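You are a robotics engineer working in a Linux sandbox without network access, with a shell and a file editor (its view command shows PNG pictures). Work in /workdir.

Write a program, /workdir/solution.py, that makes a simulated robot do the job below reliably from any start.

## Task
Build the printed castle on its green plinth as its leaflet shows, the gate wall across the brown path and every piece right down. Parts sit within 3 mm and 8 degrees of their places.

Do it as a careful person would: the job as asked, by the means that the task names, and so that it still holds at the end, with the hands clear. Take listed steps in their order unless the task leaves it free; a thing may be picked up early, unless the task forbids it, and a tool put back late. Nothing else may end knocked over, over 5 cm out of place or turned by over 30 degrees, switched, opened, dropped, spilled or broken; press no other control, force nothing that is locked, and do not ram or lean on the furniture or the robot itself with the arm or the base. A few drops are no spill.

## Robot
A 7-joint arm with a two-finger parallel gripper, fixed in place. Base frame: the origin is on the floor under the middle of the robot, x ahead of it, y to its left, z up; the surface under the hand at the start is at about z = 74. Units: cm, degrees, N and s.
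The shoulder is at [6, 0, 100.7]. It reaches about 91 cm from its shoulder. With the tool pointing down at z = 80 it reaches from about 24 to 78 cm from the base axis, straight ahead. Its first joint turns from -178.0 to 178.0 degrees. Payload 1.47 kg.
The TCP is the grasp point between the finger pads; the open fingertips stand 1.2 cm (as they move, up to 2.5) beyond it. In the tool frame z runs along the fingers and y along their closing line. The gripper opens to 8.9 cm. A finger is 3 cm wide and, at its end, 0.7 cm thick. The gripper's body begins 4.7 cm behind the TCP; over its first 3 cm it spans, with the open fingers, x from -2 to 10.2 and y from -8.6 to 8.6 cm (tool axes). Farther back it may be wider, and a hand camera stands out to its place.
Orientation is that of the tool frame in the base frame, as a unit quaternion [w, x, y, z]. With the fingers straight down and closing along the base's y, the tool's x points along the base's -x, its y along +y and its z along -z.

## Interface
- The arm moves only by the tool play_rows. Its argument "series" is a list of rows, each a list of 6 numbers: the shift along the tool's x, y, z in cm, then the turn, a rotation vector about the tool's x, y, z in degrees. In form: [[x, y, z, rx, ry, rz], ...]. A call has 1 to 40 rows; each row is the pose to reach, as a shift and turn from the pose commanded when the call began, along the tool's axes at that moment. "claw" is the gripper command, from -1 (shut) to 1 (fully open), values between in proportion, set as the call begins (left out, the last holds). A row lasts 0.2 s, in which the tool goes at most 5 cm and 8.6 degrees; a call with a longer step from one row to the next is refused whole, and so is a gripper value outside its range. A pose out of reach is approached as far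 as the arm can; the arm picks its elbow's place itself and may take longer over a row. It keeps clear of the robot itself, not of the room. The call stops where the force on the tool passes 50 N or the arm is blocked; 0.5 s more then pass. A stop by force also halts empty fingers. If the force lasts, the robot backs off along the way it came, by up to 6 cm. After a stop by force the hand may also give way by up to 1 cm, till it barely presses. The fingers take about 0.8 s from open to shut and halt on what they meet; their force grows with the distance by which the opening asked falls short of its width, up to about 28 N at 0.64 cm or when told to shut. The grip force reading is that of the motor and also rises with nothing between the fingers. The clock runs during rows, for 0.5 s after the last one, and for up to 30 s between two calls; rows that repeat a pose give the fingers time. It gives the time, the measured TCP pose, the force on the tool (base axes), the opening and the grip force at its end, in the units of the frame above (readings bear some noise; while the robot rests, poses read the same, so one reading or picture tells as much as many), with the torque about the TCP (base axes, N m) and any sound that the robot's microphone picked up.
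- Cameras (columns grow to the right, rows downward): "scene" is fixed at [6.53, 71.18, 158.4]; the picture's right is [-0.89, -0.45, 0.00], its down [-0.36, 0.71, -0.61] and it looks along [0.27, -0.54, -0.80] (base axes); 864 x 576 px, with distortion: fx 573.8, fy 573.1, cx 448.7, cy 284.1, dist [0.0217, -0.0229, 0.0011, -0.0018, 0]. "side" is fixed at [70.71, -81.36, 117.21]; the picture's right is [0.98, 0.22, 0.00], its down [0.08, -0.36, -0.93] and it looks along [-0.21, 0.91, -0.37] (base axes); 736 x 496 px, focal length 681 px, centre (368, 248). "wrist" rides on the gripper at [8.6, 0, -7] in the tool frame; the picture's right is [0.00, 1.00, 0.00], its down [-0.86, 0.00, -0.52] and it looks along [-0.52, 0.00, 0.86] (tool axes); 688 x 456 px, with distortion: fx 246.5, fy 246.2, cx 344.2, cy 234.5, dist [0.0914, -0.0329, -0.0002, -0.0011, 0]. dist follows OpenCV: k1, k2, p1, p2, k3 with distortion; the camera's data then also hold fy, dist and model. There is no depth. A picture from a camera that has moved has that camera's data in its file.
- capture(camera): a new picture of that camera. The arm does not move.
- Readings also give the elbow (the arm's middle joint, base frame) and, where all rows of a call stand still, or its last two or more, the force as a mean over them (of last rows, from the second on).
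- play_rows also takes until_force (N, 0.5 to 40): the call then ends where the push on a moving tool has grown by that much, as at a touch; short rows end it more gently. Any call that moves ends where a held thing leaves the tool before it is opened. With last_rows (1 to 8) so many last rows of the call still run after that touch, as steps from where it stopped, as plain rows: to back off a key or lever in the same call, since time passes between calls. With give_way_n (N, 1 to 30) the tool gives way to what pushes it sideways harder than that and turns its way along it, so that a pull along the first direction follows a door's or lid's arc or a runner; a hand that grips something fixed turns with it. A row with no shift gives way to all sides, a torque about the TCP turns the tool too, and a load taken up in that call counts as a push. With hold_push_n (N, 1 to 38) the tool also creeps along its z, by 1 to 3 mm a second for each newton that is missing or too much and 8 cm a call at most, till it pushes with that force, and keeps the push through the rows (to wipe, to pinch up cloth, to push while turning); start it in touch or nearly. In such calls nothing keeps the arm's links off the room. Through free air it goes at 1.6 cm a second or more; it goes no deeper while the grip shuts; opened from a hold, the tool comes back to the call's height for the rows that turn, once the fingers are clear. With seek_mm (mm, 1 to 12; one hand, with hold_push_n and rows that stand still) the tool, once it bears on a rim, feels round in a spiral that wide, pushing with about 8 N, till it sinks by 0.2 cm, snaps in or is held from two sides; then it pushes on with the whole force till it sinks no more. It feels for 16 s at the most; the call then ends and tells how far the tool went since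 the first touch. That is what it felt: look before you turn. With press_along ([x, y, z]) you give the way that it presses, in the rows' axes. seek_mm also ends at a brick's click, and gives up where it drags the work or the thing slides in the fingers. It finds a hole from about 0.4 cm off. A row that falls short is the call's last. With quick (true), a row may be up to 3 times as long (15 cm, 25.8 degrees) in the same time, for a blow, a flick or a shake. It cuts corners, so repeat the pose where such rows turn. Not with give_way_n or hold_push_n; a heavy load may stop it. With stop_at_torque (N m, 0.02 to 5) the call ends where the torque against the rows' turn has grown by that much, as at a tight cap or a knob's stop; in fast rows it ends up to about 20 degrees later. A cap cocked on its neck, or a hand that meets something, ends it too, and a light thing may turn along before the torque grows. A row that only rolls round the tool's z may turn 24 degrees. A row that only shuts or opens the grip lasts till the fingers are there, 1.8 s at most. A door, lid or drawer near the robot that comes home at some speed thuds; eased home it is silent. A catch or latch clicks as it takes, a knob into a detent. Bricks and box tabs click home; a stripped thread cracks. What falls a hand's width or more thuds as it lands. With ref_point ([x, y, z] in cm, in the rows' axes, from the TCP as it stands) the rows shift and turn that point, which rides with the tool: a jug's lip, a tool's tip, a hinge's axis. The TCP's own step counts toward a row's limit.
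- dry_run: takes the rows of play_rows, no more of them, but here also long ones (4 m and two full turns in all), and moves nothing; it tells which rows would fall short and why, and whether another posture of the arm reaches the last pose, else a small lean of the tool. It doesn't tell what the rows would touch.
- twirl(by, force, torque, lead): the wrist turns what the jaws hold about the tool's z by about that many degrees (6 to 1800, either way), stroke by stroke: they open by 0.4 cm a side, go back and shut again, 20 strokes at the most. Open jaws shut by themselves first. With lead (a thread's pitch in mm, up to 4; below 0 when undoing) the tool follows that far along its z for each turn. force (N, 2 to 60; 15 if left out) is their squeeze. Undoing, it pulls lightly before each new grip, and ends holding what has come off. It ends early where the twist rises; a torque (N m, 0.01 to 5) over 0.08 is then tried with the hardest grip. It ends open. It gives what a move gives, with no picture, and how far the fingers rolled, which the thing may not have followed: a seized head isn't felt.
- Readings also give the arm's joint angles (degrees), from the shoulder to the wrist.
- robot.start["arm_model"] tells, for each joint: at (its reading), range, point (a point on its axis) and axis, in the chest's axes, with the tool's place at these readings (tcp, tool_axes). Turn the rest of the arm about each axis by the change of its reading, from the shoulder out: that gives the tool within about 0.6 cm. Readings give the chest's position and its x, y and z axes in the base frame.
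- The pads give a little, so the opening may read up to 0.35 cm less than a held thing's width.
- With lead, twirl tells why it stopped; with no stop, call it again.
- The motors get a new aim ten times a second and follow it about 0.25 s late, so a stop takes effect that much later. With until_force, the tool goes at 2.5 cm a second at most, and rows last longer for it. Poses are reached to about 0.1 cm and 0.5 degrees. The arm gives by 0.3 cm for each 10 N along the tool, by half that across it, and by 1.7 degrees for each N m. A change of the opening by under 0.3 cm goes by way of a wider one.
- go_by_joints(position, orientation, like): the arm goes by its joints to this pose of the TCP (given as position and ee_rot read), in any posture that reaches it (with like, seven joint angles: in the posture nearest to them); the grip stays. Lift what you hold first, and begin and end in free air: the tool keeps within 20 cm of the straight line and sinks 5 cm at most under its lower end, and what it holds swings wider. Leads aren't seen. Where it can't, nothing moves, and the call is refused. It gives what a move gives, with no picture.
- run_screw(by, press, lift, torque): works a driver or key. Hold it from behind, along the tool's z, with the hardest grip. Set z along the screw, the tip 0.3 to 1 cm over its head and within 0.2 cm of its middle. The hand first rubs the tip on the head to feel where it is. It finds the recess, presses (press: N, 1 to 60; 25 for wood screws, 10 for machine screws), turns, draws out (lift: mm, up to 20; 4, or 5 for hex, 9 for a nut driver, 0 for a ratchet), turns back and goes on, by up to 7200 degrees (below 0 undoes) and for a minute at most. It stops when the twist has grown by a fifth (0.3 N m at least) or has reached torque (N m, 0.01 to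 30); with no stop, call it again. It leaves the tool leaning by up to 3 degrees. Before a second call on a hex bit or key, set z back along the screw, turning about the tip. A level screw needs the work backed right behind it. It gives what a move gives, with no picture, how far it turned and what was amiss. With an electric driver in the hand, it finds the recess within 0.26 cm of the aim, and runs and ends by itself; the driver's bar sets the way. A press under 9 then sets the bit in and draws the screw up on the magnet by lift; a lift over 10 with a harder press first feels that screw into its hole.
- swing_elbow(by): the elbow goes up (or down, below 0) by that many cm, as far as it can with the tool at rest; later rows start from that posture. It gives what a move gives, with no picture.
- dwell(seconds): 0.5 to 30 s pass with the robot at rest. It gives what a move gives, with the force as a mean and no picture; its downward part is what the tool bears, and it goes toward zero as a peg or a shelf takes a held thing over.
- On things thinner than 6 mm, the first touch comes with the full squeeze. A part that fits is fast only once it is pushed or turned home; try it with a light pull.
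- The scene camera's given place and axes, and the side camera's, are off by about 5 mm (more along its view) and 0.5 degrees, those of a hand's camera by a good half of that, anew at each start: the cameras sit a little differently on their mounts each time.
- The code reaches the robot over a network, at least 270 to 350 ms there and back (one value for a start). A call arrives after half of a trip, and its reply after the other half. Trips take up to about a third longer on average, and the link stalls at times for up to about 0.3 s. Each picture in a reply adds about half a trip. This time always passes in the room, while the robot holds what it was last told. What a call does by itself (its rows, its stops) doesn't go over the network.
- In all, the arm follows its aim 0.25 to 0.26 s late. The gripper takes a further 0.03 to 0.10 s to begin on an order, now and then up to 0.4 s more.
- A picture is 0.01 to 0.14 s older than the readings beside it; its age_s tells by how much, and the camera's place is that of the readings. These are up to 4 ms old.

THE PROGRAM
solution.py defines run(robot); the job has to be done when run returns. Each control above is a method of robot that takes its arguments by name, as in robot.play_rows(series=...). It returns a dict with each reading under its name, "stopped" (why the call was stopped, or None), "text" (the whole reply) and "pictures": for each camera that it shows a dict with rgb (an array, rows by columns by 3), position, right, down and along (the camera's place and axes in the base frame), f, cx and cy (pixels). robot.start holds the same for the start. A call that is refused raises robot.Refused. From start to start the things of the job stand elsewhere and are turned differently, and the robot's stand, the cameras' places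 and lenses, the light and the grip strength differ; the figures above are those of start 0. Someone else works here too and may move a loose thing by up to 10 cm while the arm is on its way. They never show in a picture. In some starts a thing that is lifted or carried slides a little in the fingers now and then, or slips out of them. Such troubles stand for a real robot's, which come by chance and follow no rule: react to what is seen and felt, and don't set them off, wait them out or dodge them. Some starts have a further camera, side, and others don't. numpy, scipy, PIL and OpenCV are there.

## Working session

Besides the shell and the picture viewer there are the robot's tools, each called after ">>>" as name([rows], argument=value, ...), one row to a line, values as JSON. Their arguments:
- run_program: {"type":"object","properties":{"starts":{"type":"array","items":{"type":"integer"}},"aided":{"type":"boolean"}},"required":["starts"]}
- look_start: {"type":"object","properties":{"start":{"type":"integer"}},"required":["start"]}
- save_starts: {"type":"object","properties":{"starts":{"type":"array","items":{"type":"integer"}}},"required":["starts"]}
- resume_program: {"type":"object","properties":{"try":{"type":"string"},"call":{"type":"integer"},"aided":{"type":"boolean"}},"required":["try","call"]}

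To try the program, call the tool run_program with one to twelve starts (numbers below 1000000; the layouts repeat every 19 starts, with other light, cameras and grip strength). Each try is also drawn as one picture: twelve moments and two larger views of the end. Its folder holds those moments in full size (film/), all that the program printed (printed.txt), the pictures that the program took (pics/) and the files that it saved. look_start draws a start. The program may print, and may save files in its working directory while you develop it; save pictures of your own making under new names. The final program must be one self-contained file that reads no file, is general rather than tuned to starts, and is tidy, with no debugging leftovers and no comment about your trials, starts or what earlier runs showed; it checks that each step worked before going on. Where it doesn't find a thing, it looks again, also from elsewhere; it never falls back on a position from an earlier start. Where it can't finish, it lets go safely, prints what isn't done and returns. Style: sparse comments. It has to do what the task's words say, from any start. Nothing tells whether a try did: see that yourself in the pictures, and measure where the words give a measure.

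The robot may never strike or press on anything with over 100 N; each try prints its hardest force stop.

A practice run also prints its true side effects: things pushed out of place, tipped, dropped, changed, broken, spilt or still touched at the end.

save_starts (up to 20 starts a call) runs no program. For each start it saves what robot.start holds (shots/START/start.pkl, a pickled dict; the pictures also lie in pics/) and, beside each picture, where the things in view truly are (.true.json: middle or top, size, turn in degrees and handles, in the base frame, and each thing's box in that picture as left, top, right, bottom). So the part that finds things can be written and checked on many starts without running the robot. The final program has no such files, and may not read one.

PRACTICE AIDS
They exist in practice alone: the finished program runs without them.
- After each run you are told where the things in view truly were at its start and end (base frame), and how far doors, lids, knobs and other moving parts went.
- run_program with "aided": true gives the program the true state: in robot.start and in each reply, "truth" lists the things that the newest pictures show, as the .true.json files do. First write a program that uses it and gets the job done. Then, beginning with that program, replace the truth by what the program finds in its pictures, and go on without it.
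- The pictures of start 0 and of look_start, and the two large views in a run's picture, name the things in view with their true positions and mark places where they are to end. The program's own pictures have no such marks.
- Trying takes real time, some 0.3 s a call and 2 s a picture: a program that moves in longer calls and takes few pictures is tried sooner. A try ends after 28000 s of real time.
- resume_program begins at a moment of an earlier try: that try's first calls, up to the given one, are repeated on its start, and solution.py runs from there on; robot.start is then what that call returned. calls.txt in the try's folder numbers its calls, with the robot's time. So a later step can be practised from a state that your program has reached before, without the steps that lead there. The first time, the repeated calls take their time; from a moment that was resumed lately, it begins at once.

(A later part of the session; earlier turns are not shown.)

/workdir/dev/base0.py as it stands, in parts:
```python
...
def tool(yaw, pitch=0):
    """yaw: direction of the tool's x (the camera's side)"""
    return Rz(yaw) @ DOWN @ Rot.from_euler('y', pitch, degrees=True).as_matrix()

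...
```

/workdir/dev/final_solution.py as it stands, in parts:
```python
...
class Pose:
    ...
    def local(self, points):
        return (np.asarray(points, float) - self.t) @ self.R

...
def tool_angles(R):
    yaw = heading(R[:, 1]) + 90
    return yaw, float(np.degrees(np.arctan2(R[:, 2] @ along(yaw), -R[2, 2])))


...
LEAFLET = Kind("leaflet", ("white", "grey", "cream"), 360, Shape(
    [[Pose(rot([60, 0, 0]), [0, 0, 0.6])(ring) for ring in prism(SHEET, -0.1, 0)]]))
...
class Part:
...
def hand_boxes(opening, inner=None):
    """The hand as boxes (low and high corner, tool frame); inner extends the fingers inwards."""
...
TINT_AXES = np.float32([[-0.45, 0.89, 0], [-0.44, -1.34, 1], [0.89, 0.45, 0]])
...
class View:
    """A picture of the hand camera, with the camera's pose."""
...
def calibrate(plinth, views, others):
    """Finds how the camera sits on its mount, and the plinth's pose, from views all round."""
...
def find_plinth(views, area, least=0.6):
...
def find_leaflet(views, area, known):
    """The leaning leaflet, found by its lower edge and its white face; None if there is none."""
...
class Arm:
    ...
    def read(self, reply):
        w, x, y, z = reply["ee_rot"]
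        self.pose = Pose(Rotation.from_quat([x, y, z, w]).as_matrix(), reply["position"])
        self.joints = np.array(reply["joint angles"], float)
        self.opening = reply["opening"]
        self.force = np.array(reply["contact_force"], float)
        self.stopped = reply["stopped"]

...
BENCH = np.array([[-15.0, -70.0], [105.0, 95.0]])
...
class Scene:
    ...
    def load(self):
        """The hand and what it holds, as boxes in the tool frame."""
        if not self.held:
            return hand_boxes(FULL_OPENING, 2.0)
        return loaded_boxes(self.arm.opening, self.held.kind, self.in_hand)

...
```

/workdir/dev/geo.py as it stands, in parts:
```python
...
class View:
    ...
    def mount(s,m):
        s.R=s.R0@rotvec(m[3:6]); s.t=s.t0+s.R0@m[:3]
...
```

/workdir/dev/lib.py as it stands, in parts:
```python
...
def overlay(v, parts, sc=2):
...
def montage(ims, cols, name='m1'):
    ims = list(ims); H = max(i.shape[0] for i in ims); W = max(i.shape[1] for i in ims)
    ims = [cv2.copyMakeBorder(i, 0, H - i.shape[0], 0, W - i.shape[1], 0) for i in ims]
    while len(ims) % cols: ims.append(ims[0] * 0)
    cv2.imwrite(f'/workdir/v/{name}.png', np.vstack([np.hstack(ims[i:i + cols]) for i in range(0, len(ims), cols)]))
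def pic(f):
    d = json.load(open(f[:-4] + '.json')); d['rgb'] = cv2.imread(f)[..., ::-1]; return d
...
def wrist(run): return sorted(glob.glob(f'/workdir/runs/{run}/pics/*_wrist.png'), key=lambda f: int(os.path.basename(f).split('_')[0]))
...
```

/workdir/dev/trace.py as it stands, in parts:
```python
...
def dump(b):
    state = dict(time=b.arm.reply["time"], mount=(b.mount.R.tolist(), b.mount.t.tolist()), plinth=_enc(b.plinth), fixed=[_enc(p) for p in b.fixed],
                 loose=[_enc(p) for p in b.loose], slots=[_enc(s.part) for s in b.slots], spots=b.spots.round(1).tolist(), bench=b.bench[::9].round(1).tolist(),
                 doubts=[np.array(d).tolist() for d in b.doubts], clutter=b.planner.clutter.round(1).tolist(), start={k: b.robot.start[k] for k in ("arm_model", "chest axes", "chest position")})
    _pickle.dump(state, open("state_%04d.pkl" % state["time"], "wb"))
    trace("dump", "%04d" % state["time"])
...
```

```bash
cd /workdir && nproc && cat > /tmp/lf.py <<'E'
import os
os.environ['OMP_NUM_THREADS']='1'; os.environ['OPENBLAS_NUM_THREADS']='1'
exec(open('/workdir/dev/lib.py').read())
cv2.setNumThreads(1)
LOG=[]
def trace(*a):
    if a[0]=='candidate' and a[1]=='leaflet': LOG.append('<%.1f %.1f %.0f> w%.2f e%.2f f%.2f' % (*a[2].t[:2], a[2].yaw, a[3], a[4], a[6]))
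def survey_views(run):
    fs = wrist(run)
    return [View(pic(f), 8.87, Pose()) for f in fs[1:17]]
if __name__=='__main__':
  for run in sys.argv[1:]:
    LOG.clear()
    views = survey_views(run)
    pl = find_plinth(views, BENCH); mount,_ = calibrate(pl, views, [])
    t=time.time(); lf = find_leaflet(views, BENCH, [pl])
    pickle.dump((mount.R, mount.t, pl.pose.R, pl.pose.t, lf and (lf.pose.R, lf.pose.t)), open(f'/tmp/lf_{run}.pkl','wb'))
    print(run, 'L%d'%(int(run.split('start')[1])%19), 'FOUND' if lf else 'NONE', '%.0fs'%(time.time()-t), ' | '.join(LOG), flush=True)
E
ls runs | grep -E '^04[2-5]_' | xargs -P 4 -n 4 python3 /tmp/lf.py | sort -k2,2V
```

```text
2
044_start608 L0 FOUND 4s <73.8 30.1 -34> w0.23 e0.89 f0.90
044_start609 L1 FOUND 4s <79.2 -7.7 -93> w0.22 e0.90 f0.89
045_start610 L2 FOUND 4s <65.0 36.0 -43> w0.29 e0.92 f0.90
045_start611 L3 NONE 4s <15.9 11.1 96> w0.05 e0.29 f0.79 | <15.8 11.1 96> w0.05 e0.29 f0.79 | <15.9 11.1 96> w0.05 e0.29 f0.79
044_start517 L4 FOUND 4s <77.9 42.2 -46> w0.15 e0.91 f0.92
045_start612 L4 FOUND 3s <77.9 42.0 -46> w0.15 e0.93 f0.92
045_start613 L5 FOUND 3s <76.4 0.3 -85> w0.26 e0.92 f0.90
042_start500 L6 FOUND 4s <77.2 10.8 -84> w0.24 e0.91 f0.90
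045_start614 L6 FOUND 2s <77.1 10.9 -84> w0.23 e0.89 f0.89
045_start615 L7 FOUND 3s <74.6 43.1 -42> w0.17 e0.96 f0.91
042_start502 L8 FOUND 4s <51.0 48.3 -39> w0.32 e0.91 f0.90
045_start616 L8 NONE 4s <12.5 6.2 85> w0.04 e0.23 f0.75 | <12.6 8.2 85> w0.04 e0.22 f0.76 | <12.4 6.4 85> w0.05 e0.25 f0.75
043_start503 L9 FOUND 4s <67.5 45.6 -42> w0.20 e0.95 f0.90
045_start617 L9 FOUND 3s <67.5 45.8 -42> w0.20 e0.95 f0.91
045_start618 L10 FOUND 2s <68.4 43.9 -41> w0.20 e0.97 f0.89
042_start505 L11 FOUND 3s <68.1 40.5 -47> w0.21 e0.96 f0.88
045_start619 L11 FOUND 3s <68.1 40.6 -47> w0.21 e0.92 f0.89
044_start601 L12 FOUND 4s <76.6 37.1 -48> w0.18 e0.94 f0.92
045_start620 L12 FOUND 3s <76.8 37.1 -48> w0.17 e0.95 f0.90
043_start507 L13 FOUND 4s <53.0 50.9 -46> w0.26 e0.90 f0.88
044_start602 L13 FOUND 4s <53.2 50.8 -46> w0.26 e0.91 f0.89
045_start621 L13 FOUND 3s <53.0 50.8 -46> w0.26 e0.91 f0.89
044_start603 L14 FOUND 3s <66.9 44.3 -49> w0.21 e0.91 f0.90
044_start604 L15 FOUND 4s <70.1 33.1 -44> w0.24 e0.88 f0.89
044_start605 L16 FOUND 4s <66.1 36.2 -49> w0.26 e0.94 f0.88
044_start606 L17 FOUND 4s <74.0 30.4 -44> w0.22 e0.90 f0.89
044_start607 L18 FOUND 3s <64.0 41.9 -43> w0.23 e0.93 f0.88
```

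```bash
cd /workdir && sed -n 1,153p dev/src/d_search.py; sed -n 60,286p dev/src/c_vision.py
```

```text
# ---------------------------------------------------------------- finding parts

@functools.cache
def template(kind, step):
    """Points within a standing part, and points just round it."""
    corners = kind.shape.corners
    span = np.abs(corners[:, :2]).max() + 3 * step
    line = np.arange(-span, span, step / 2)
    grid = np.stack(np.meshgrid(line, line, np.arange(0.4, corners[:, 2].max(), 1.6 * step)), -1)
    within = np.stack([kind.shape.hides(UP * 500, grid[:, :, k].reshape(-1, 3))
                       for k in range(grid.shape[2])], -1).reshape(grid.shape[:3])
    near, far = (ndimage.binary_dilation(within, np.ones((3, 3, 1)), n) for n in (1, 4))
    pick = np.random.default_rng(0).permutation
    return pick(grid[within])[:150], pick(grid[far & ~near])[:150]


def evidence(view, kind):
    return view.share(kind.colours) - 1.5 * view.share(["wood"])


def hull(kind, views, masks, low, shape, step):
    """For each cell of a block of space, how much it looks like the kind in all views."""
    cells = low + np.indices(shape).reshape(3, -1).T * [step, step, 1.6 * step]
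    total, seen = np.zeros(len(cells)), np.zeros(len(cells))
    for view, mask in zip(views, masks):
        pixels = view.project(cells)
        index = np.nonzero(view.inside(pixels, 1))[0]
        u, v = np.round(pixels[index]).astype(int).T
        free = ~mask[v, u]
        total[index[free]] += evidence(view, kind)[v[free], u[free]]
        seen[index[free]] += 1
    return np.clip(total / np.maximum(seen, min(2, len(views))), -0.5, 1).reshape(shape)


def candidates(kind, views, masks, area):
    """Rough standing poses at which the pictures' colours match the kind's shape, best first."""
    step = 0.5 if kind.shape.radius < 10 else 1.0
    low = np.array([*area[0], TABLE_Z + 0.4])
    shape = np.ceil((area[1] - area[0]) / step).astype(int)
    floor = hull(kind, views, masks, low + UP * 0.8, (*shape, 1), step)[..., 0]
    blobs, count = ndimage.label(ndimage.binary_dilation(floor > 0.05, iterations=2))
    inner, outer = template(kind, step)
    yaws = np.arange(0, kind.period, min(30, 60 * step / np.hypot(*inner[:, :2].T).max()))
    found = []
    for label in range(1, count + 1):
        cells = np.argwhere(blobs == label)
        if floor[tuple(cells.T)].clip(0).sum() * step ** 2 < kind.shape.radius ** 2 / 30:
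            continue
        pad = int(2 * kind.shape.radius / step) + 5
        corner = cells.min(0) - pad
        size = (*(np.ptp(cells, axis=0) + 2 * pad), int(kind.shape.height / (1.6 * step)) + 2)
        space = hull(kind, views, masks, low + [*corner * step, 0], size, step)
        cells = np.c_[cells - corner, np.zeros(len(cells), int)]
        strides = np.array([size[1] * size[2], size[2], 1])

        def mean(points, yaw):
            shifts = np.round((points @ rot_z(yaw).T - UP * 0.4) / [step, step, 1.6 * step])
            index = (cells @ strides)[:, None] + (shifts.astype(int) @ strides)
            return space.take(index, mode="clip").mean(1)

        scores = [mean(inner, yaw) - 0.7 * np.maximum(mean(outer, yaw), -0.3) for yaw in yaws]
        best, scores = np.argmax(scores, 0), np.max(scores, 0)
        while scores.max() > 0.25:
            i = scores.argmax()
            x, y = low[:2] + (cells[i, :2] + corner) * step
            found.append((scores[i], flat(x, y, TABLE_Z, yaws[best[i]])))
            scores[np.linalg.norm(cells - cells[i], axis=1) < 6] = 0
    return sorted(found, key=lambda item: -item[0])


def fill(part, views, masks):
    """How well the colours within a part's outline suit it."""
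    total = count = 0
    for view, mask in zip(views, masks):
        window, outline = view.outline(part)
        outline &= ~mask[window]
        total += (view.share(part.kind.colours)[window][outline]).sum()
        count += outline.sum()
    return total / max(count, 1)


def overlap(a, b):
    """Whether two parts claim the same room."""
    if np.linalg.norm(a.middle - b.middle) > a.kind.shape.radius + b.kind.shape.radius:
        return False
    for p, q in ((a, b), (b, a)):
        core = p.middle + 0.7 * (p.skin[::5] - p.middle)
        if (q.hides(q.middle + UP * 500, core) & q.hides(q.middle - UP * 500, core)).mean() > 0.1:
            return True
    return False


def fits(part, pose):
    """Whether a part is at a pose, but for small errors and turns that don't show."""
    error = pose.inv() * part.pose
    return (np.linalg.norm(error.t) < 0.3 and error.tilt < 4
            and abs(wrap(error.yaw, part.kind.period)) < 7)


def nearest_views(part, views, count):
    showing = [view for view in views if view.sees(part.middle)]
    return sorted(showing, key=lambda view: np.linalg.norm(view.camera.t - part.middle))[:count]


def best_fit(part, starts, *args, **options):
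    """Fits a part from several poses and keeps the best; returns the share of its edges found."""
    results = []
    for part.pose in starts:
        _, edges, points = fit([part], *args, **options)
        results.append((edges * (points > 25), part.pose))
    edges, part.pose = max(results, key=lambda result: result[0])
    return edges


def locate(part, views, others, span=1.0):
    """Measures a loose part near its pose; returns the share of its edges that was found."""
    any_turn = part.kind.period <= 90 and part.kind is not TURRET and part.standing and span > 0.5
    scan(part, views[:3], others, span, part.kind.period / 2 if any_turn else 12 * span)
    shifts = (0, -1, 1, -2, 2) if part.kind is WALL else (0,)  # its crenels repeat
    return best_fit(part, [part.pose * flat(x, 0, 0) for x in shifts], views, others, reaches=FINE)


def find(wanted, views, area, known):
    """Looks in an area for so many standing parts of each kind, apart from the known ones."""
    found = []
    for least in (0.62, 0.53):
        masks = [view.cover([view.hand, *known, *found], 2) for view in views]
        guesses = []
        for kind, count in wanted.items():
            if sum(part.kind is kind for part in found) < count:
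                guesses += [(score, Part(kind, pose))
                            for score, pose in candidates(kind, views, masks, area)[:30]]
        for score, part in sorted(guesses, key=lambda item: -item[0]):
            others = [*known, *found]
            if (sum(p.kind is part.kind for p in found) < wanted[part.kind]
                    and not any(overlap(part, other) for other in others)):
                edges = locate(part, nearest_views(part, views, 5), others)
                trace("candidate", part.kind.name, part.pose, score, edges, 0, fill(part, views, masks))
                if edges > least and fill(part, views, masks) > 0.35:
                    found.append(part)
    return found


def find_plinth(views, area, least=0.6):
    masks = [view.cover([view.hand], 2) for view in views]
    for score, pose in candidates(PLINTH, views, masks, area)[:1]:
        if score > least:
            plinth = Part(PLINTH, pose)
            fit([plinth], views, reaches=WIDE)
            return plinth
    return None


        return cv2.transform(np.float32(self.rgb), TONE_AXES)

    @property
    def tint(self):
        """Coolness, redness and log brightness of each pixel, less those of the bench near it."""
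        tone = np.log(cv2.GaussianBlur(np.float32(self.rgb), (0, 0), 0.7) + 4) @ TINT_AXES
        small = tone[::8, ::8]
        warm = small[(abs(small[..., 0] + 0.4) < 0.25) & (abs(small[..., 1]) < 0.15)]
        warm = warm if len(warm) > 50 else small.reshape(-1, 3)
        bench = np.median(warm[warm[:, 2] > np.percentile(warm[:, 2], 90) - 0.45], axis=0)
        local = bench
        for _ in range(3):
            wood = np.float32((abs(small - local) < (0.08, 0.05, 0.3)).all(2))[..., None]
            sums = cv2.GaussianBlur(np.dstack([wood * small, wood]), (0, 0), 7)
            local = (sums[..., :3] + 0.02 * bench) / (sums[..., 3:] + 0.02)
        return tone - cv2.resize(local, tone.shape[1::-1])

    def colours(self):
        """For each colour, how likely each pixel has it."""
        tint = np.moveaxis(self.tint, 2, 0).copy()
        maps = {}
        for name, share, mean, spread in COLOURS:
            gap = sum(((t - m) / s) ** 2 for t, m, s in zip(tint, mean, spread))
            maps[name] = maps.get(name, 0) + share / float(np.prod(spread)) * (1 + gap / 9) ** -6
        total = sum(maps.values()) + 0.05
        panel = cv2.morphologyEx(tint[2], cv2.MORPH_CLOSE, np.ones((7, 7)))
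        beams = np.float32((panel - tint[2] > 0.25) & (panel > -0.6))
        maps["timber"] = maps["wood"] * cv2.morphologyEx(beams, cv2.MORPH_CLOSE, np.ones((15, 15)))
        maps["wood"] = maps["wood"] - maps["timber"]
        return {name: np.uint8(255 * m / total) for name, m in maps.items()}

    @property
    @functools.lru_cache(4)
    def grain(self):
        """The edges' directions (as doubled angles) times their saturated strength."""
        smooth = cv2.GaussianBlur(self.tones, (0, 0), 0.8)
        x, y = (cv2.Sobel(smooth, -1, *d) / 8 / (smooth[..., :1] + 20) for d in ((1, 0), (0, 1)))
        xx, yy, xy = (x * x).sum(2), (y * y).sum(2), (x * y).sum(2)
        return np.dstack([xx - yy, 2 * xy]) / (xx + yy + 0.04 ** 2)[..., None]

    def share(self, names):
        return sum(self.colours[name] / np.float32(255) for name in names)

    def project(self, points):
        q = self.camera.local(points)
        x, y = q[:, :2].T / np.maximum(q[:, 2], np.hypot(q[:, 0], q[:, 1]) / 10 + 1e-6)
        k1, k2, p1, p2, k3 = self.dist
        r2 = np.minimum(x * x + y * y, 3.5)
        gain = 1 + r2 * (k1 + r2 * (k2 + r2 * k3))
        return np.stack([x * gain + 2 * p1 * x * y + p2 * (r2 + 2 * x * x),
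                         y * gain + 2 * p2 * x * y + p1 * (r2 + 2 * y * y)], 1) * self.focal + self.centre

    def inside(self, pixels, margin=4):
        return ((pixels > margin) & (pixels < self.size - (margin + 1, BODY_ROWS))).all(1)

    def sees(self, point):
        point = np.reshape(point, (1, 3))
        return self.inside(self.project(point))[0] and not self.hand.hides(self.camera.t, point)[0]

    def outline(self, part):
        """The window of the picture that holds a part, and the part's mask in it."""
        shape = part.kind.shape
        pixels = self.project(part.pose(shape.corners))
        low = np.clip(pixels.min(0), 0, self.size - 1).astype(int)
        high = np.clip(pixels.max(0) + 2, low + 1, self.size).astype(int)
        mask = np.zeros((high - low)[::-1], np.uint8)
        for piece in np.split(((pixels - low) * 8).astype(np.int32), shape.splits):
            cv2.fillConvexPoly(mask, cv2.convexHull(piece), 1, shift=3)
        return np.s_[low[1]:high[1], low[0]:high[0]], mask > 0

    def cover(self, parts, margin=0):
        covered = np.zeros(self.size[::-1], np.uint8)
        for part in parts:
            if self.camera.local(part.middle)[2] > 0:
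                window, mask = self.outline(part)
                covered[window] |= mask
        return cv2.dilate(covered, np.ones((2 * margin + 1,) * 2, np.uint8)) > 0


def edge_points(part, view, others):
    """Points on the edges of a part that the view shows, and the edges' directions."""
    shape, eye = part.kind.shape, view.camera.t
    towards = part.pose.local(eye) - shape.edges[:, 0]
    first, second = ((towards * shape.edges[:, k]).sum(1) > 0 for k in (2, 3))
    edges = shape.edges[(first != second) | (first & second & shape.sharp)]
    a, b = part.pose(edges[:, 0]), part.pose(edges[:, 1])
    length = np.linalg.norm(view.project(a) - view.project(b), axis=1)
    counts = np.clip(np.round(length / 3), length > 0.8, 50).astype(int)
    index = np.repeat(np.arange(len(a)), counts)
    share = (np.arange(len(index)) - (np.cumsum(counts) - counts)[index] + 0.5) / counts[index]
    points = a[index] + (b - a)[index] * share[:, None]
    seen = view.inside(view.project(points)) & (view.camera.local(points)[:, 2] > 3)
    for other in [view.hand, part] + [p for p in others if p is not part]:
        if seen.any():
            seen[seen] = ~other.hides(eye, points[seen])
    return points[seen], unit(b - a)[index[seen]]


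def edge_pixels(view, points, directions):
    """The points' pixels, how these move per cm, and the edges' directions in the picture."""
    pixels = view.project(points)
    slopes = np.stack([view.project(points + 1e-3 * a) - pixels for a in np.eye(3)], 2) / 1e-3
    return pixels, slopes, unit(np.einsum("nij,nj->ni", slopes, directions))


def edge_offsets(view, points, directions, reach):
    """For each point: pixels to the picture's edge, its weight, and pixels per cm of motion."""
    pixels, slopes, tangent = edge_pixels(view, points, directions)
    normal = tangent[:, ::-1] * [1, -1]
    steps = np.arange(-reach - 1.5, reach + 1.6, 0.5)
    profile = 0
    for side in (-1, 0, 1):
        at = np.float32((pixels + side * tangent)[:, None] + steps[:, None] * normal[:, None])
        profile += cv2.remap(view.tones, at, None, cv2.INTER_CUBIC, borderMode=cv2.BORDER_REPLICATE) / 3
    contrast = np.linalg.norm(profile[:, 2:] - profile[:, :-2], axis=2)
    contrast /= profile[:, :, 0].mean(1, keepdims=True) + 20
    before, here, after = contrast[:, :-2], contrast[:, 1:-1], contrast[:, 2:]
    steps = steps[2:-2]
    score = ((here >= after) & (here > before)) * np.minimum(here, 0.12)
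    score = score * np.exp(-0.5 * (steps / (0.6 * reach)) ** 2)
    best = np.arange(len(points)), score.argmax(1)
    a, b, c = before[best], here[best], after[best]
    offset = steps[best[1]] + np.clip(0.25 * (a - c) / np.minimum(a - 2 * b + c, -1e-6), -0.5, 0.5)
    weight = np.clip((b - 0.015) / 0.04, 0, 1) * (score[best] > 0)
    weight *= np.clip(1 - (offset / reach) ** 2, 0, 1) ** 2
    return offset, weight, np.einsum("ni,nij->nj", normal, slopes)


def twist_rows(frame, points, slopes):
    """Pixels per cm and per degree of a motion along and about the frame's axes."""
    return np.c_[slopes @ frame.R, np.radians(np.cross(points - frame.t, slopes)) @ frame.R]


def twist(x):
    return Pose(rot(x[3:]), x[:3])


ON_BENCH = (1, 1, 0, 0, 0, 15)
ANYWHERE = (1, 1, 1, 15, 15, 15)
FINE = (2.5, 1.5, 1.5)
COARSE = (5, 4) + FINE
WIDE = (18, 14, 11, 9, 7, 6) + COARSE


def fit(parts, views, others=(), freedom=ON_BENCH, frame=None, reaches=COARSE, emphasis=None):
    """Moves parts as one body onto their edges in the views.

    freedom is how far they may be off, along and about the axes of frame. Returns the motion,
    the share of the edges that was found, and the number of edge points in view.
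    """
    frame = frame or Pose(None, parts[0].middle)
    spread = np.maximum(freedom, 1e-4)
    x, starts, others = np.zeros(6), [p.pose for p in parts], [*parts, *others]
    motion, found, count = Pose(), 0.0, 0
    for turn, reach in enumerate(reaches):
        if turn % 2 == 0:
            edges = [(p, v, *edge_points(p, v, others)) for p in parts for v in views]
            sampled = motion
        H, g, found, count = np.diag(spread ** -2.0), -x / spread ** 2, 0.0, 0
        since = motion * sampled.inv()
        for part, view, points, directions in edges:
            if len(points):
                points = since(points)
                offset, weight, slopes = edge_offsets(view, points, directions @ since.R.T, reach)
                J = twist_rows(Pose(frame.R, motion(frame.t)), points, slopes)
                found, count = found + weight.sum(), count + len(weight)
                weight = weight * (emphasis or {}).get(part, 1.0) / 4
                H, g = H + J.T @ (J * weight[:, None]), g + J.T @ (weight * offset)
        x += np.linalg.solve(H, g)
        motion = frame * twist(x) * frame.inv()
        for part, start in zip(parts, starts):
            part.pose = motion * start
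    return motion, found / max(count, 1), count


def scan(part, views, others, span, turn, frame=None):
    """Moves a part to where most of its edges meet the pictures' own.

    It shifts by up to span in the frame's x and y, and turns by up to turn about its z.
    """
    if not views:
        return
    shape, start = part.kind.shape, part.pose
    frame = frame or Pose(None, part.middle)
    step = 0.006 * np.mean([np.linalg.norm(view.camera.t - part.middle) for view in views])
    line = np.linspace(-span, span, min(2 * int(span / step) + 1, 25))
    grid = np.array(list(itertools.product(line, line))) @ frame.R[:, :2].T
    count = min(int(np.radians(turn) * min(shape.radius, 3 if turn > 20 else 20) / step), 8)
    results = []
    for angle in np.linspace(-turn, turn, 2 * count + 1) if count else [0]:
        part.pose = frame * Pose(rot_z(angle)) * frame.inv() * start
        total, points_seen = np.zeros(len(grid)), 20
        for view in views:
            points, directions = edge_points(part, view, others)
            if len(points):
                pixels, slopes, tangent = edge_pixels(view, points, directions)
                at = np.float32(pixels[:, None] + grid @ slopes.transpose(0, 2, 1))
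                x, y = tangent.T
                grain = cv2.remap(view.grain, at, None, cv2.INTER_LINEAR)
                total += (y * y - x * x) @ grain[..., 0] - (2 * x * y) @ grain[..., 1]
                points_seen += len(points)
        results.append((total.max() / points_seen, part.pose.shifted(grid[total.argmax()])))
    part.pose = max(results, key=lambda result: result[0])[1]


def calibrate(plinth, views, others):
    """Finds how the camera sits on its mount, and the plinth's pose, from views all round."""
    spread = np.array([0.6] * 6 + [2, 2, 1e-4, 1e-4, 1e-4, 10])
    x, start = np.zeros(12), plinth.pose
    for reach in WIDE + FINE:
        H, g, found = np.diag(spread ** -2.0), -x / spread ** 2, []
        for view in views:
            points, directions = edge_points(plinth, view, others)
            if len(points):
                offset, weight, slopes = edge_offsets(view, points, directions, reach)
                J = np.c_[-twist_rows(view.camera, points, slopes),
                          twist_rows(plinth.pose, points, slopes)]
                H, g = H + J.T @ (J * weight[:, None]), g + J.T @ (weight * offset)
                found.extend(weight)
        x += np.linalg.solve(H, g)
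        plinth.pose = start * twist(x[6:])
        for view in views:
            view.camera = view.reading * twist(x[:6])
    return twist(x[:6]), np.mean(found or [0])
```

```bash
cd /workdir && python3 - <<'E'
exec(open('/tmp/lf.py').read().split("if __name__")[0])
ims=[]
for run, idx in (('045_start616',(3,4,10,11)),('045_start611',(2,3,11,12)),('042_start502',(3,4,10,11))):
    V = survey_views(run)
    for f in (lambda v: v.rgb[...,::-1], classes):
        ims += [cv2.resize(f(V[i]), None, fx=.55, fy=.55, interpolation=cv2.INTER_AREA) for i in idx]
montage(ims, 4)
E
```

```text
(no output)
```

View /workdir/v/m1.png

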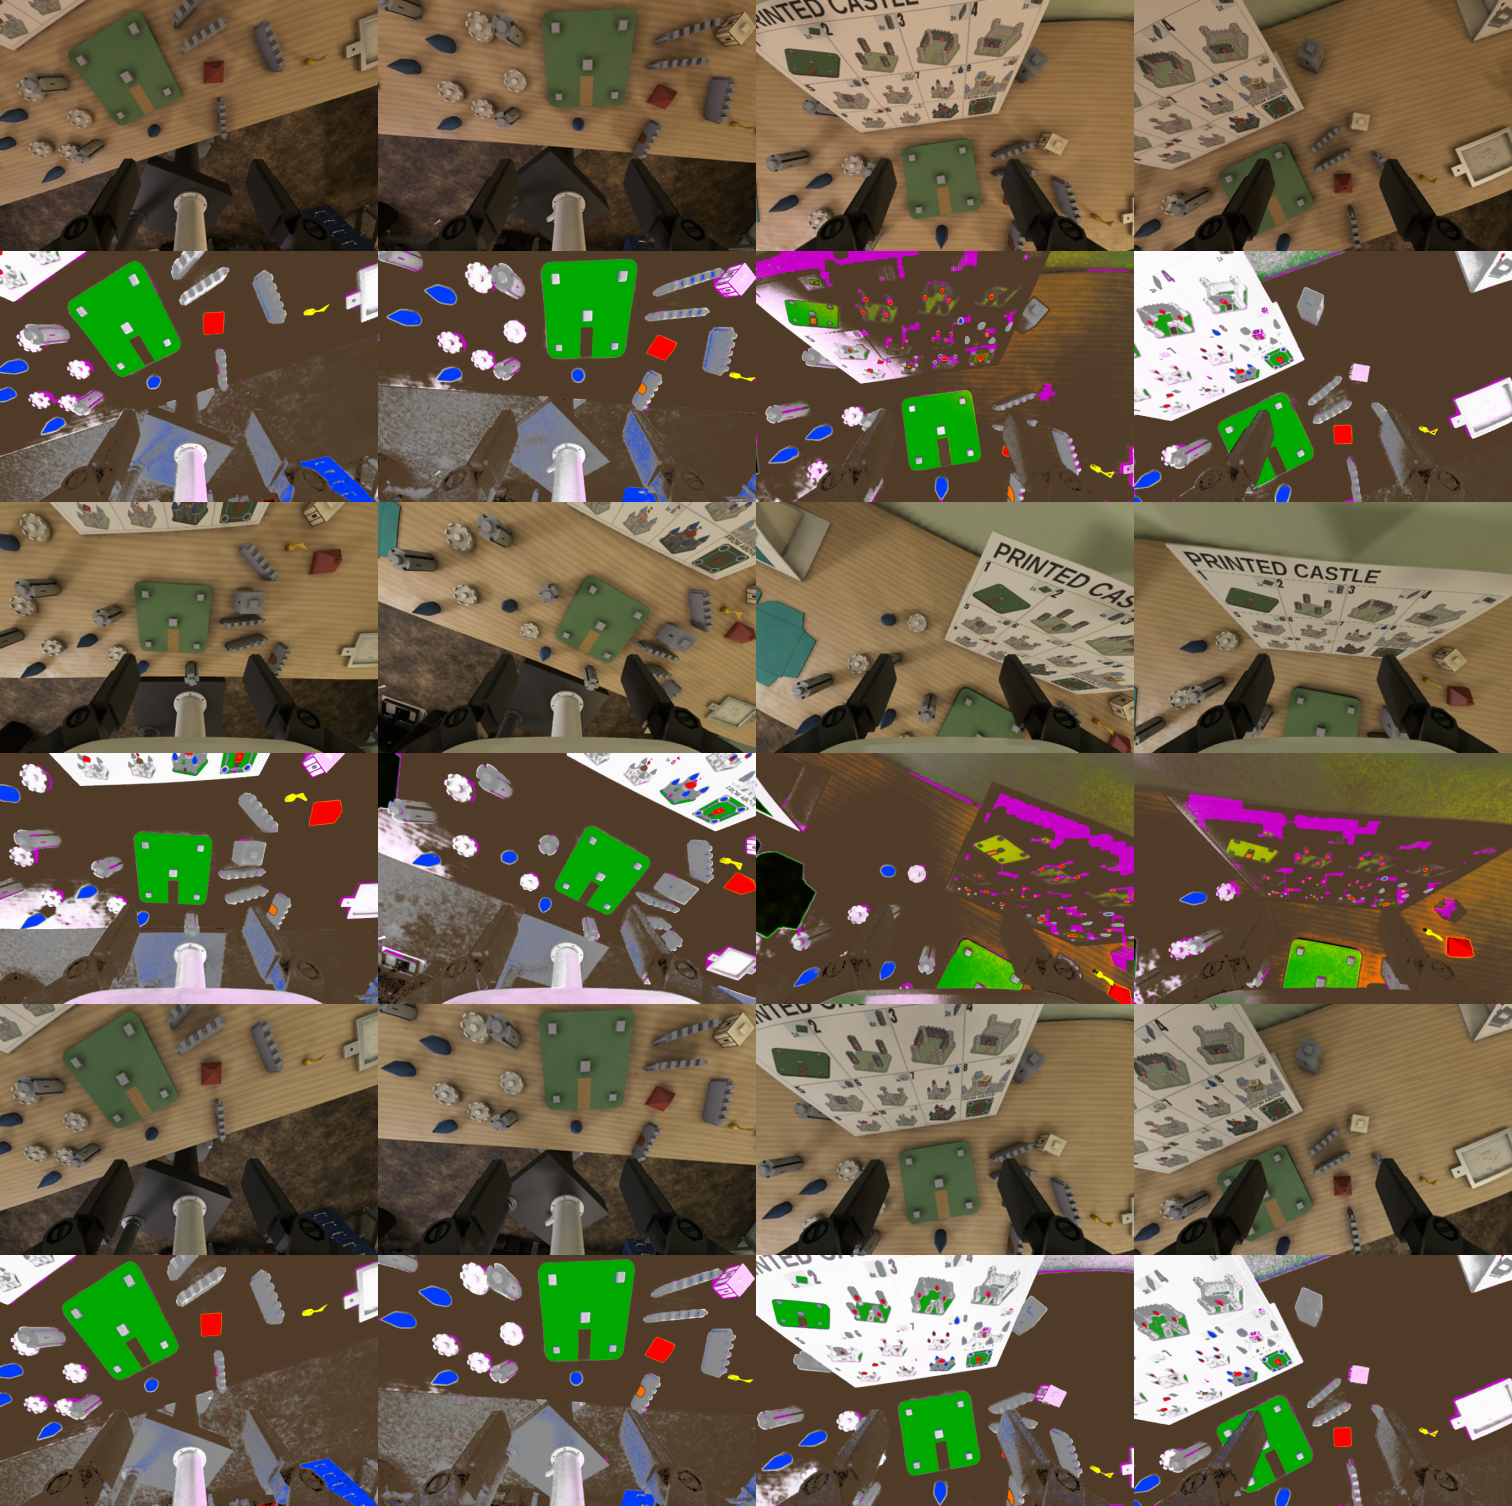

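```bash
cd /workdir && cat > /tmp/bc.py <<'E'
import os
exec(open('/workdir/dev/lib.py').read())
out={}
runs=[r for r in sorted(os.listdir('/workdir/runs')) if r[:3] in ('036','037','038','039','040','041','042','043','044','045')]
for run in runs:
    fs = wrist(run)
    if len(fs)<30: continue
    S=[]
    for f in fs[1:20]+fs[20::5]:
        rgb=cv2.imread(f)[...,::-1]
        tone = np.log(cv2.GaussianBlur(np.float32(rgb), (0, 0), 0.7)[::8,::8] + 4) @ TINT_AXES
        S.append((f,np.float16(tone)))
    out[run]=S
pickle.dump(out,open('/tmp/bc.pkl','wb')); print(len(out))
E
time python3 /tmp/bc.py
python3 - <<'E'
exec(open('/tmp/lf.py').read().split("if __name__")[0])
R,t,pR,pt,_ = pickle.load(open('/tmp/lf_045_start616.pkl','rb')); lf = pickle.load(open('/tmp/lf_042_start502.pkl','rb'))[4]
leaf=Part(LEAFLET,Pose(*lf)); fs=wrist('045_start616')
ims=[]
for f in (fs[11],fs[12],fs[-32],fs[-22],fs[-16],'/workdir/runs/046_start616/pics/328_wrist.png'):
    v=View(pic(f),8.87,Pose(R,t)); ims.append(overlay(v,[leaf],1)); print(os.path.basename(f), v.tool.t)
montage(ims,2)
E
```

```text
77
047_wrist.png [ 50.08  40.62 106.21]
051_wrist.png [ 60.22  25.1  106.  ]
264_wrist.png [52.13 48.03 93.43]
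299_wrist.png [ 28.45  55.45 106.09]
319_wrist.png [ 53.79 -36.06 106.15]
328_wrist.png [85.38 35.55 85.38]
real	0m51.633s
user	0m37.072s
sys	0m6.630s
```

View /workdir/v/m1.png

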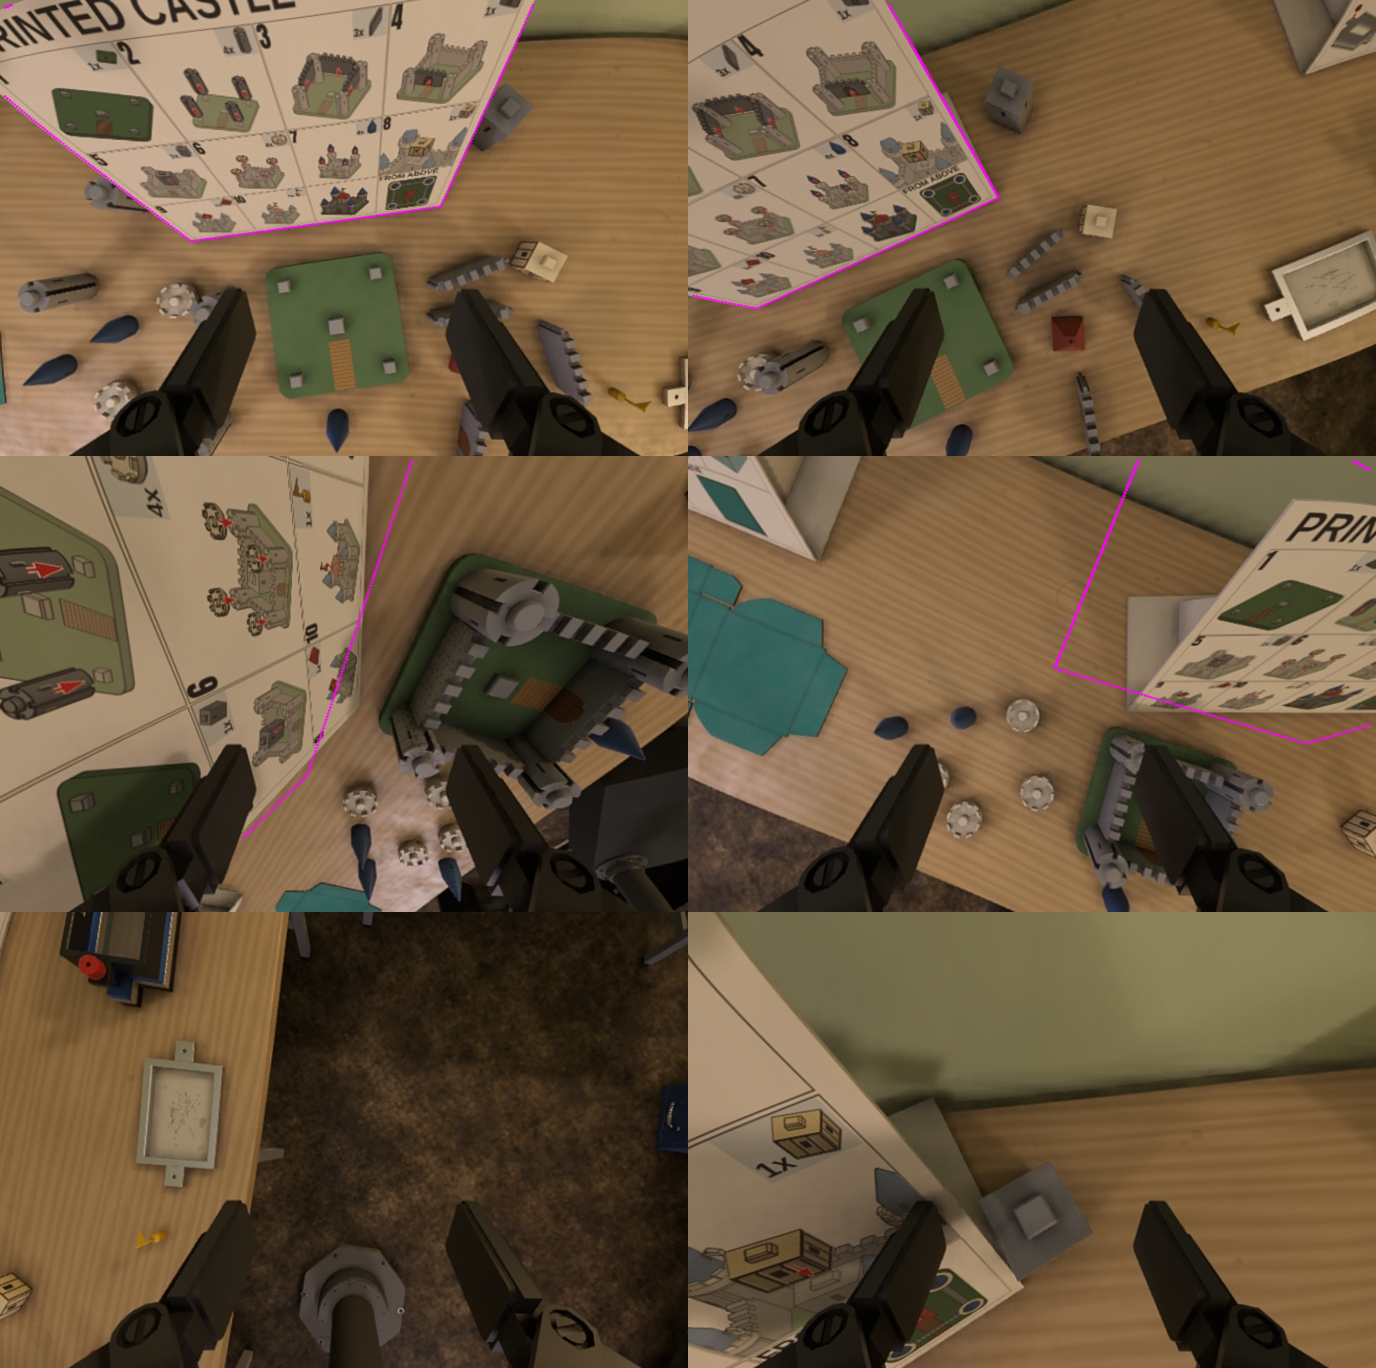

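```bash
cd /workdir && python3 - <<'E'
exec(open('/tmp/lf.py').read().split("if __name__")[0])
R,t,pR,pt,_ = pickle.load(open('/tmp/lf_045_start616.pkl','rb')); lf = pickle.load(open('/tmp/lf_042_start502.pkl','rb'))[4]
leaf=Part(LEAFLET,Pose(*lf)); fs=wrist('045_start616')
ims=[]
for n,f in enumerate(fs[16:46]):
    v=View(pic(f),8.87,Pose(R,t)); im=cv2.resize(overlay(v,[leaf],1),None,fx=.45,fy=.45,interpolation=cv2.INTER_AREA)
    gap=np.sqrt(((np.maximum(hand_boxes(8.87)[:,0]-v.tool.local(leaf.skin)[:,None], v.tool.local(leaf.skin)[:,None]-hand_boxes(8.87)[:,1]).clip(0))**2).sum(2).min())
    cv2.putText(im,'%d gap %.1f'%(n+16,gap),(4,16),0,.55,(0,255,255),2); ims.append(im); print(n+16,os.path.basename(f), v.tool.t, np.round(tool_angles(v.tool.R)), '%.1f'%gap)
montage(ims,5)
E
```

```text
16 067_wrist.png [ 48.45 -42.12 105.85] [-45.  31.] 78.0
17 072_wrist.png [42.9  30.82 88.59] [-65.   0.] 18.1
18 076_wrist.png [43.97 37.78 88.46] [45. -0.] 11.7
19 081_wrist.png [37.1  36.48 88.39] [155.   0.] 17.4
20 085_wrist.png [31.45 50.35 86.63] [39.  0.] 9.2
21 088_wrist.png [31.51 50.42 79.36] [39.  0.] 5.5
22 090_wrist.png [31.5  50.43 79.38] [39.  0.] 5.6
23 093_wrist.png [51.63 35.97 89.39] [22. -0.] 9.8
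24 095_wrist.png [51.47 35.62 82.33] [21.  0.] 6.6
25 100_wrist.png [51.27 35.52 85.84] [21.  0.] 8.5
26 105_wrist.png [16.52 38.44 86.64] [28.  0.] 25.6
27 107_wrist.png [16.31 38.15 79.44] [29. -0.] 22.3
28 110_wrist.png [16.28 38.15 79.34] [29. -0.] 22.2
29 112_wrist.png [39.96 44.84 91.5 ] [51. -1.] 10.6
30 115_wrist.png [39.97 45.02 82.33] [52. -0.] 6.0
31 120_wrist.png [39.88 45.04 86.  ] [51. -0.] 7.8
32 124_wrist.png [17.77 69.24 86.66] [56.  0.] 14.3
33 127_wrist.png [17.93 69.04 79.7 ] [56.  0.] 11.7
34 130_wrist.png [17.92 69.05 79.7 ] [56. -0.] 11.7
35 132_wrist.png [30.85 33.4  91.57] [51. -0.] 23.4
36 135_wrist.png [30.75 33.65 82.63] [51. -0.] 18.8
37 139_wrist.png [30.76 33.74 86.52] [51.  0.] 20.7
38 143_wrist.png [34.07 71.68 86.51] [31. 20.] 1.1
39 145_wrist.png [34.05 71.68 80.05] [32. 20.] 0.5
40 147_wrist.png [34.05 71.67 80.08] [32. 20.] 0.5
41 151_wrist.png [41.83 24.03 93.4 ] [ 6. 20.] 26.3
42 153_wrist.png [41.78 24.01 83.08] [ 6. 20.] 21.3
43 158_wrist.png [41.67 24.29 86.76] [ 6. 20.] 22.8
44 162_wrist.png [57.2  21.15 84.05] [-37.   0.] 14.5
45 165_wrist.png [56.85 20.96 78.59] [-37.  -0.] 12.3
```

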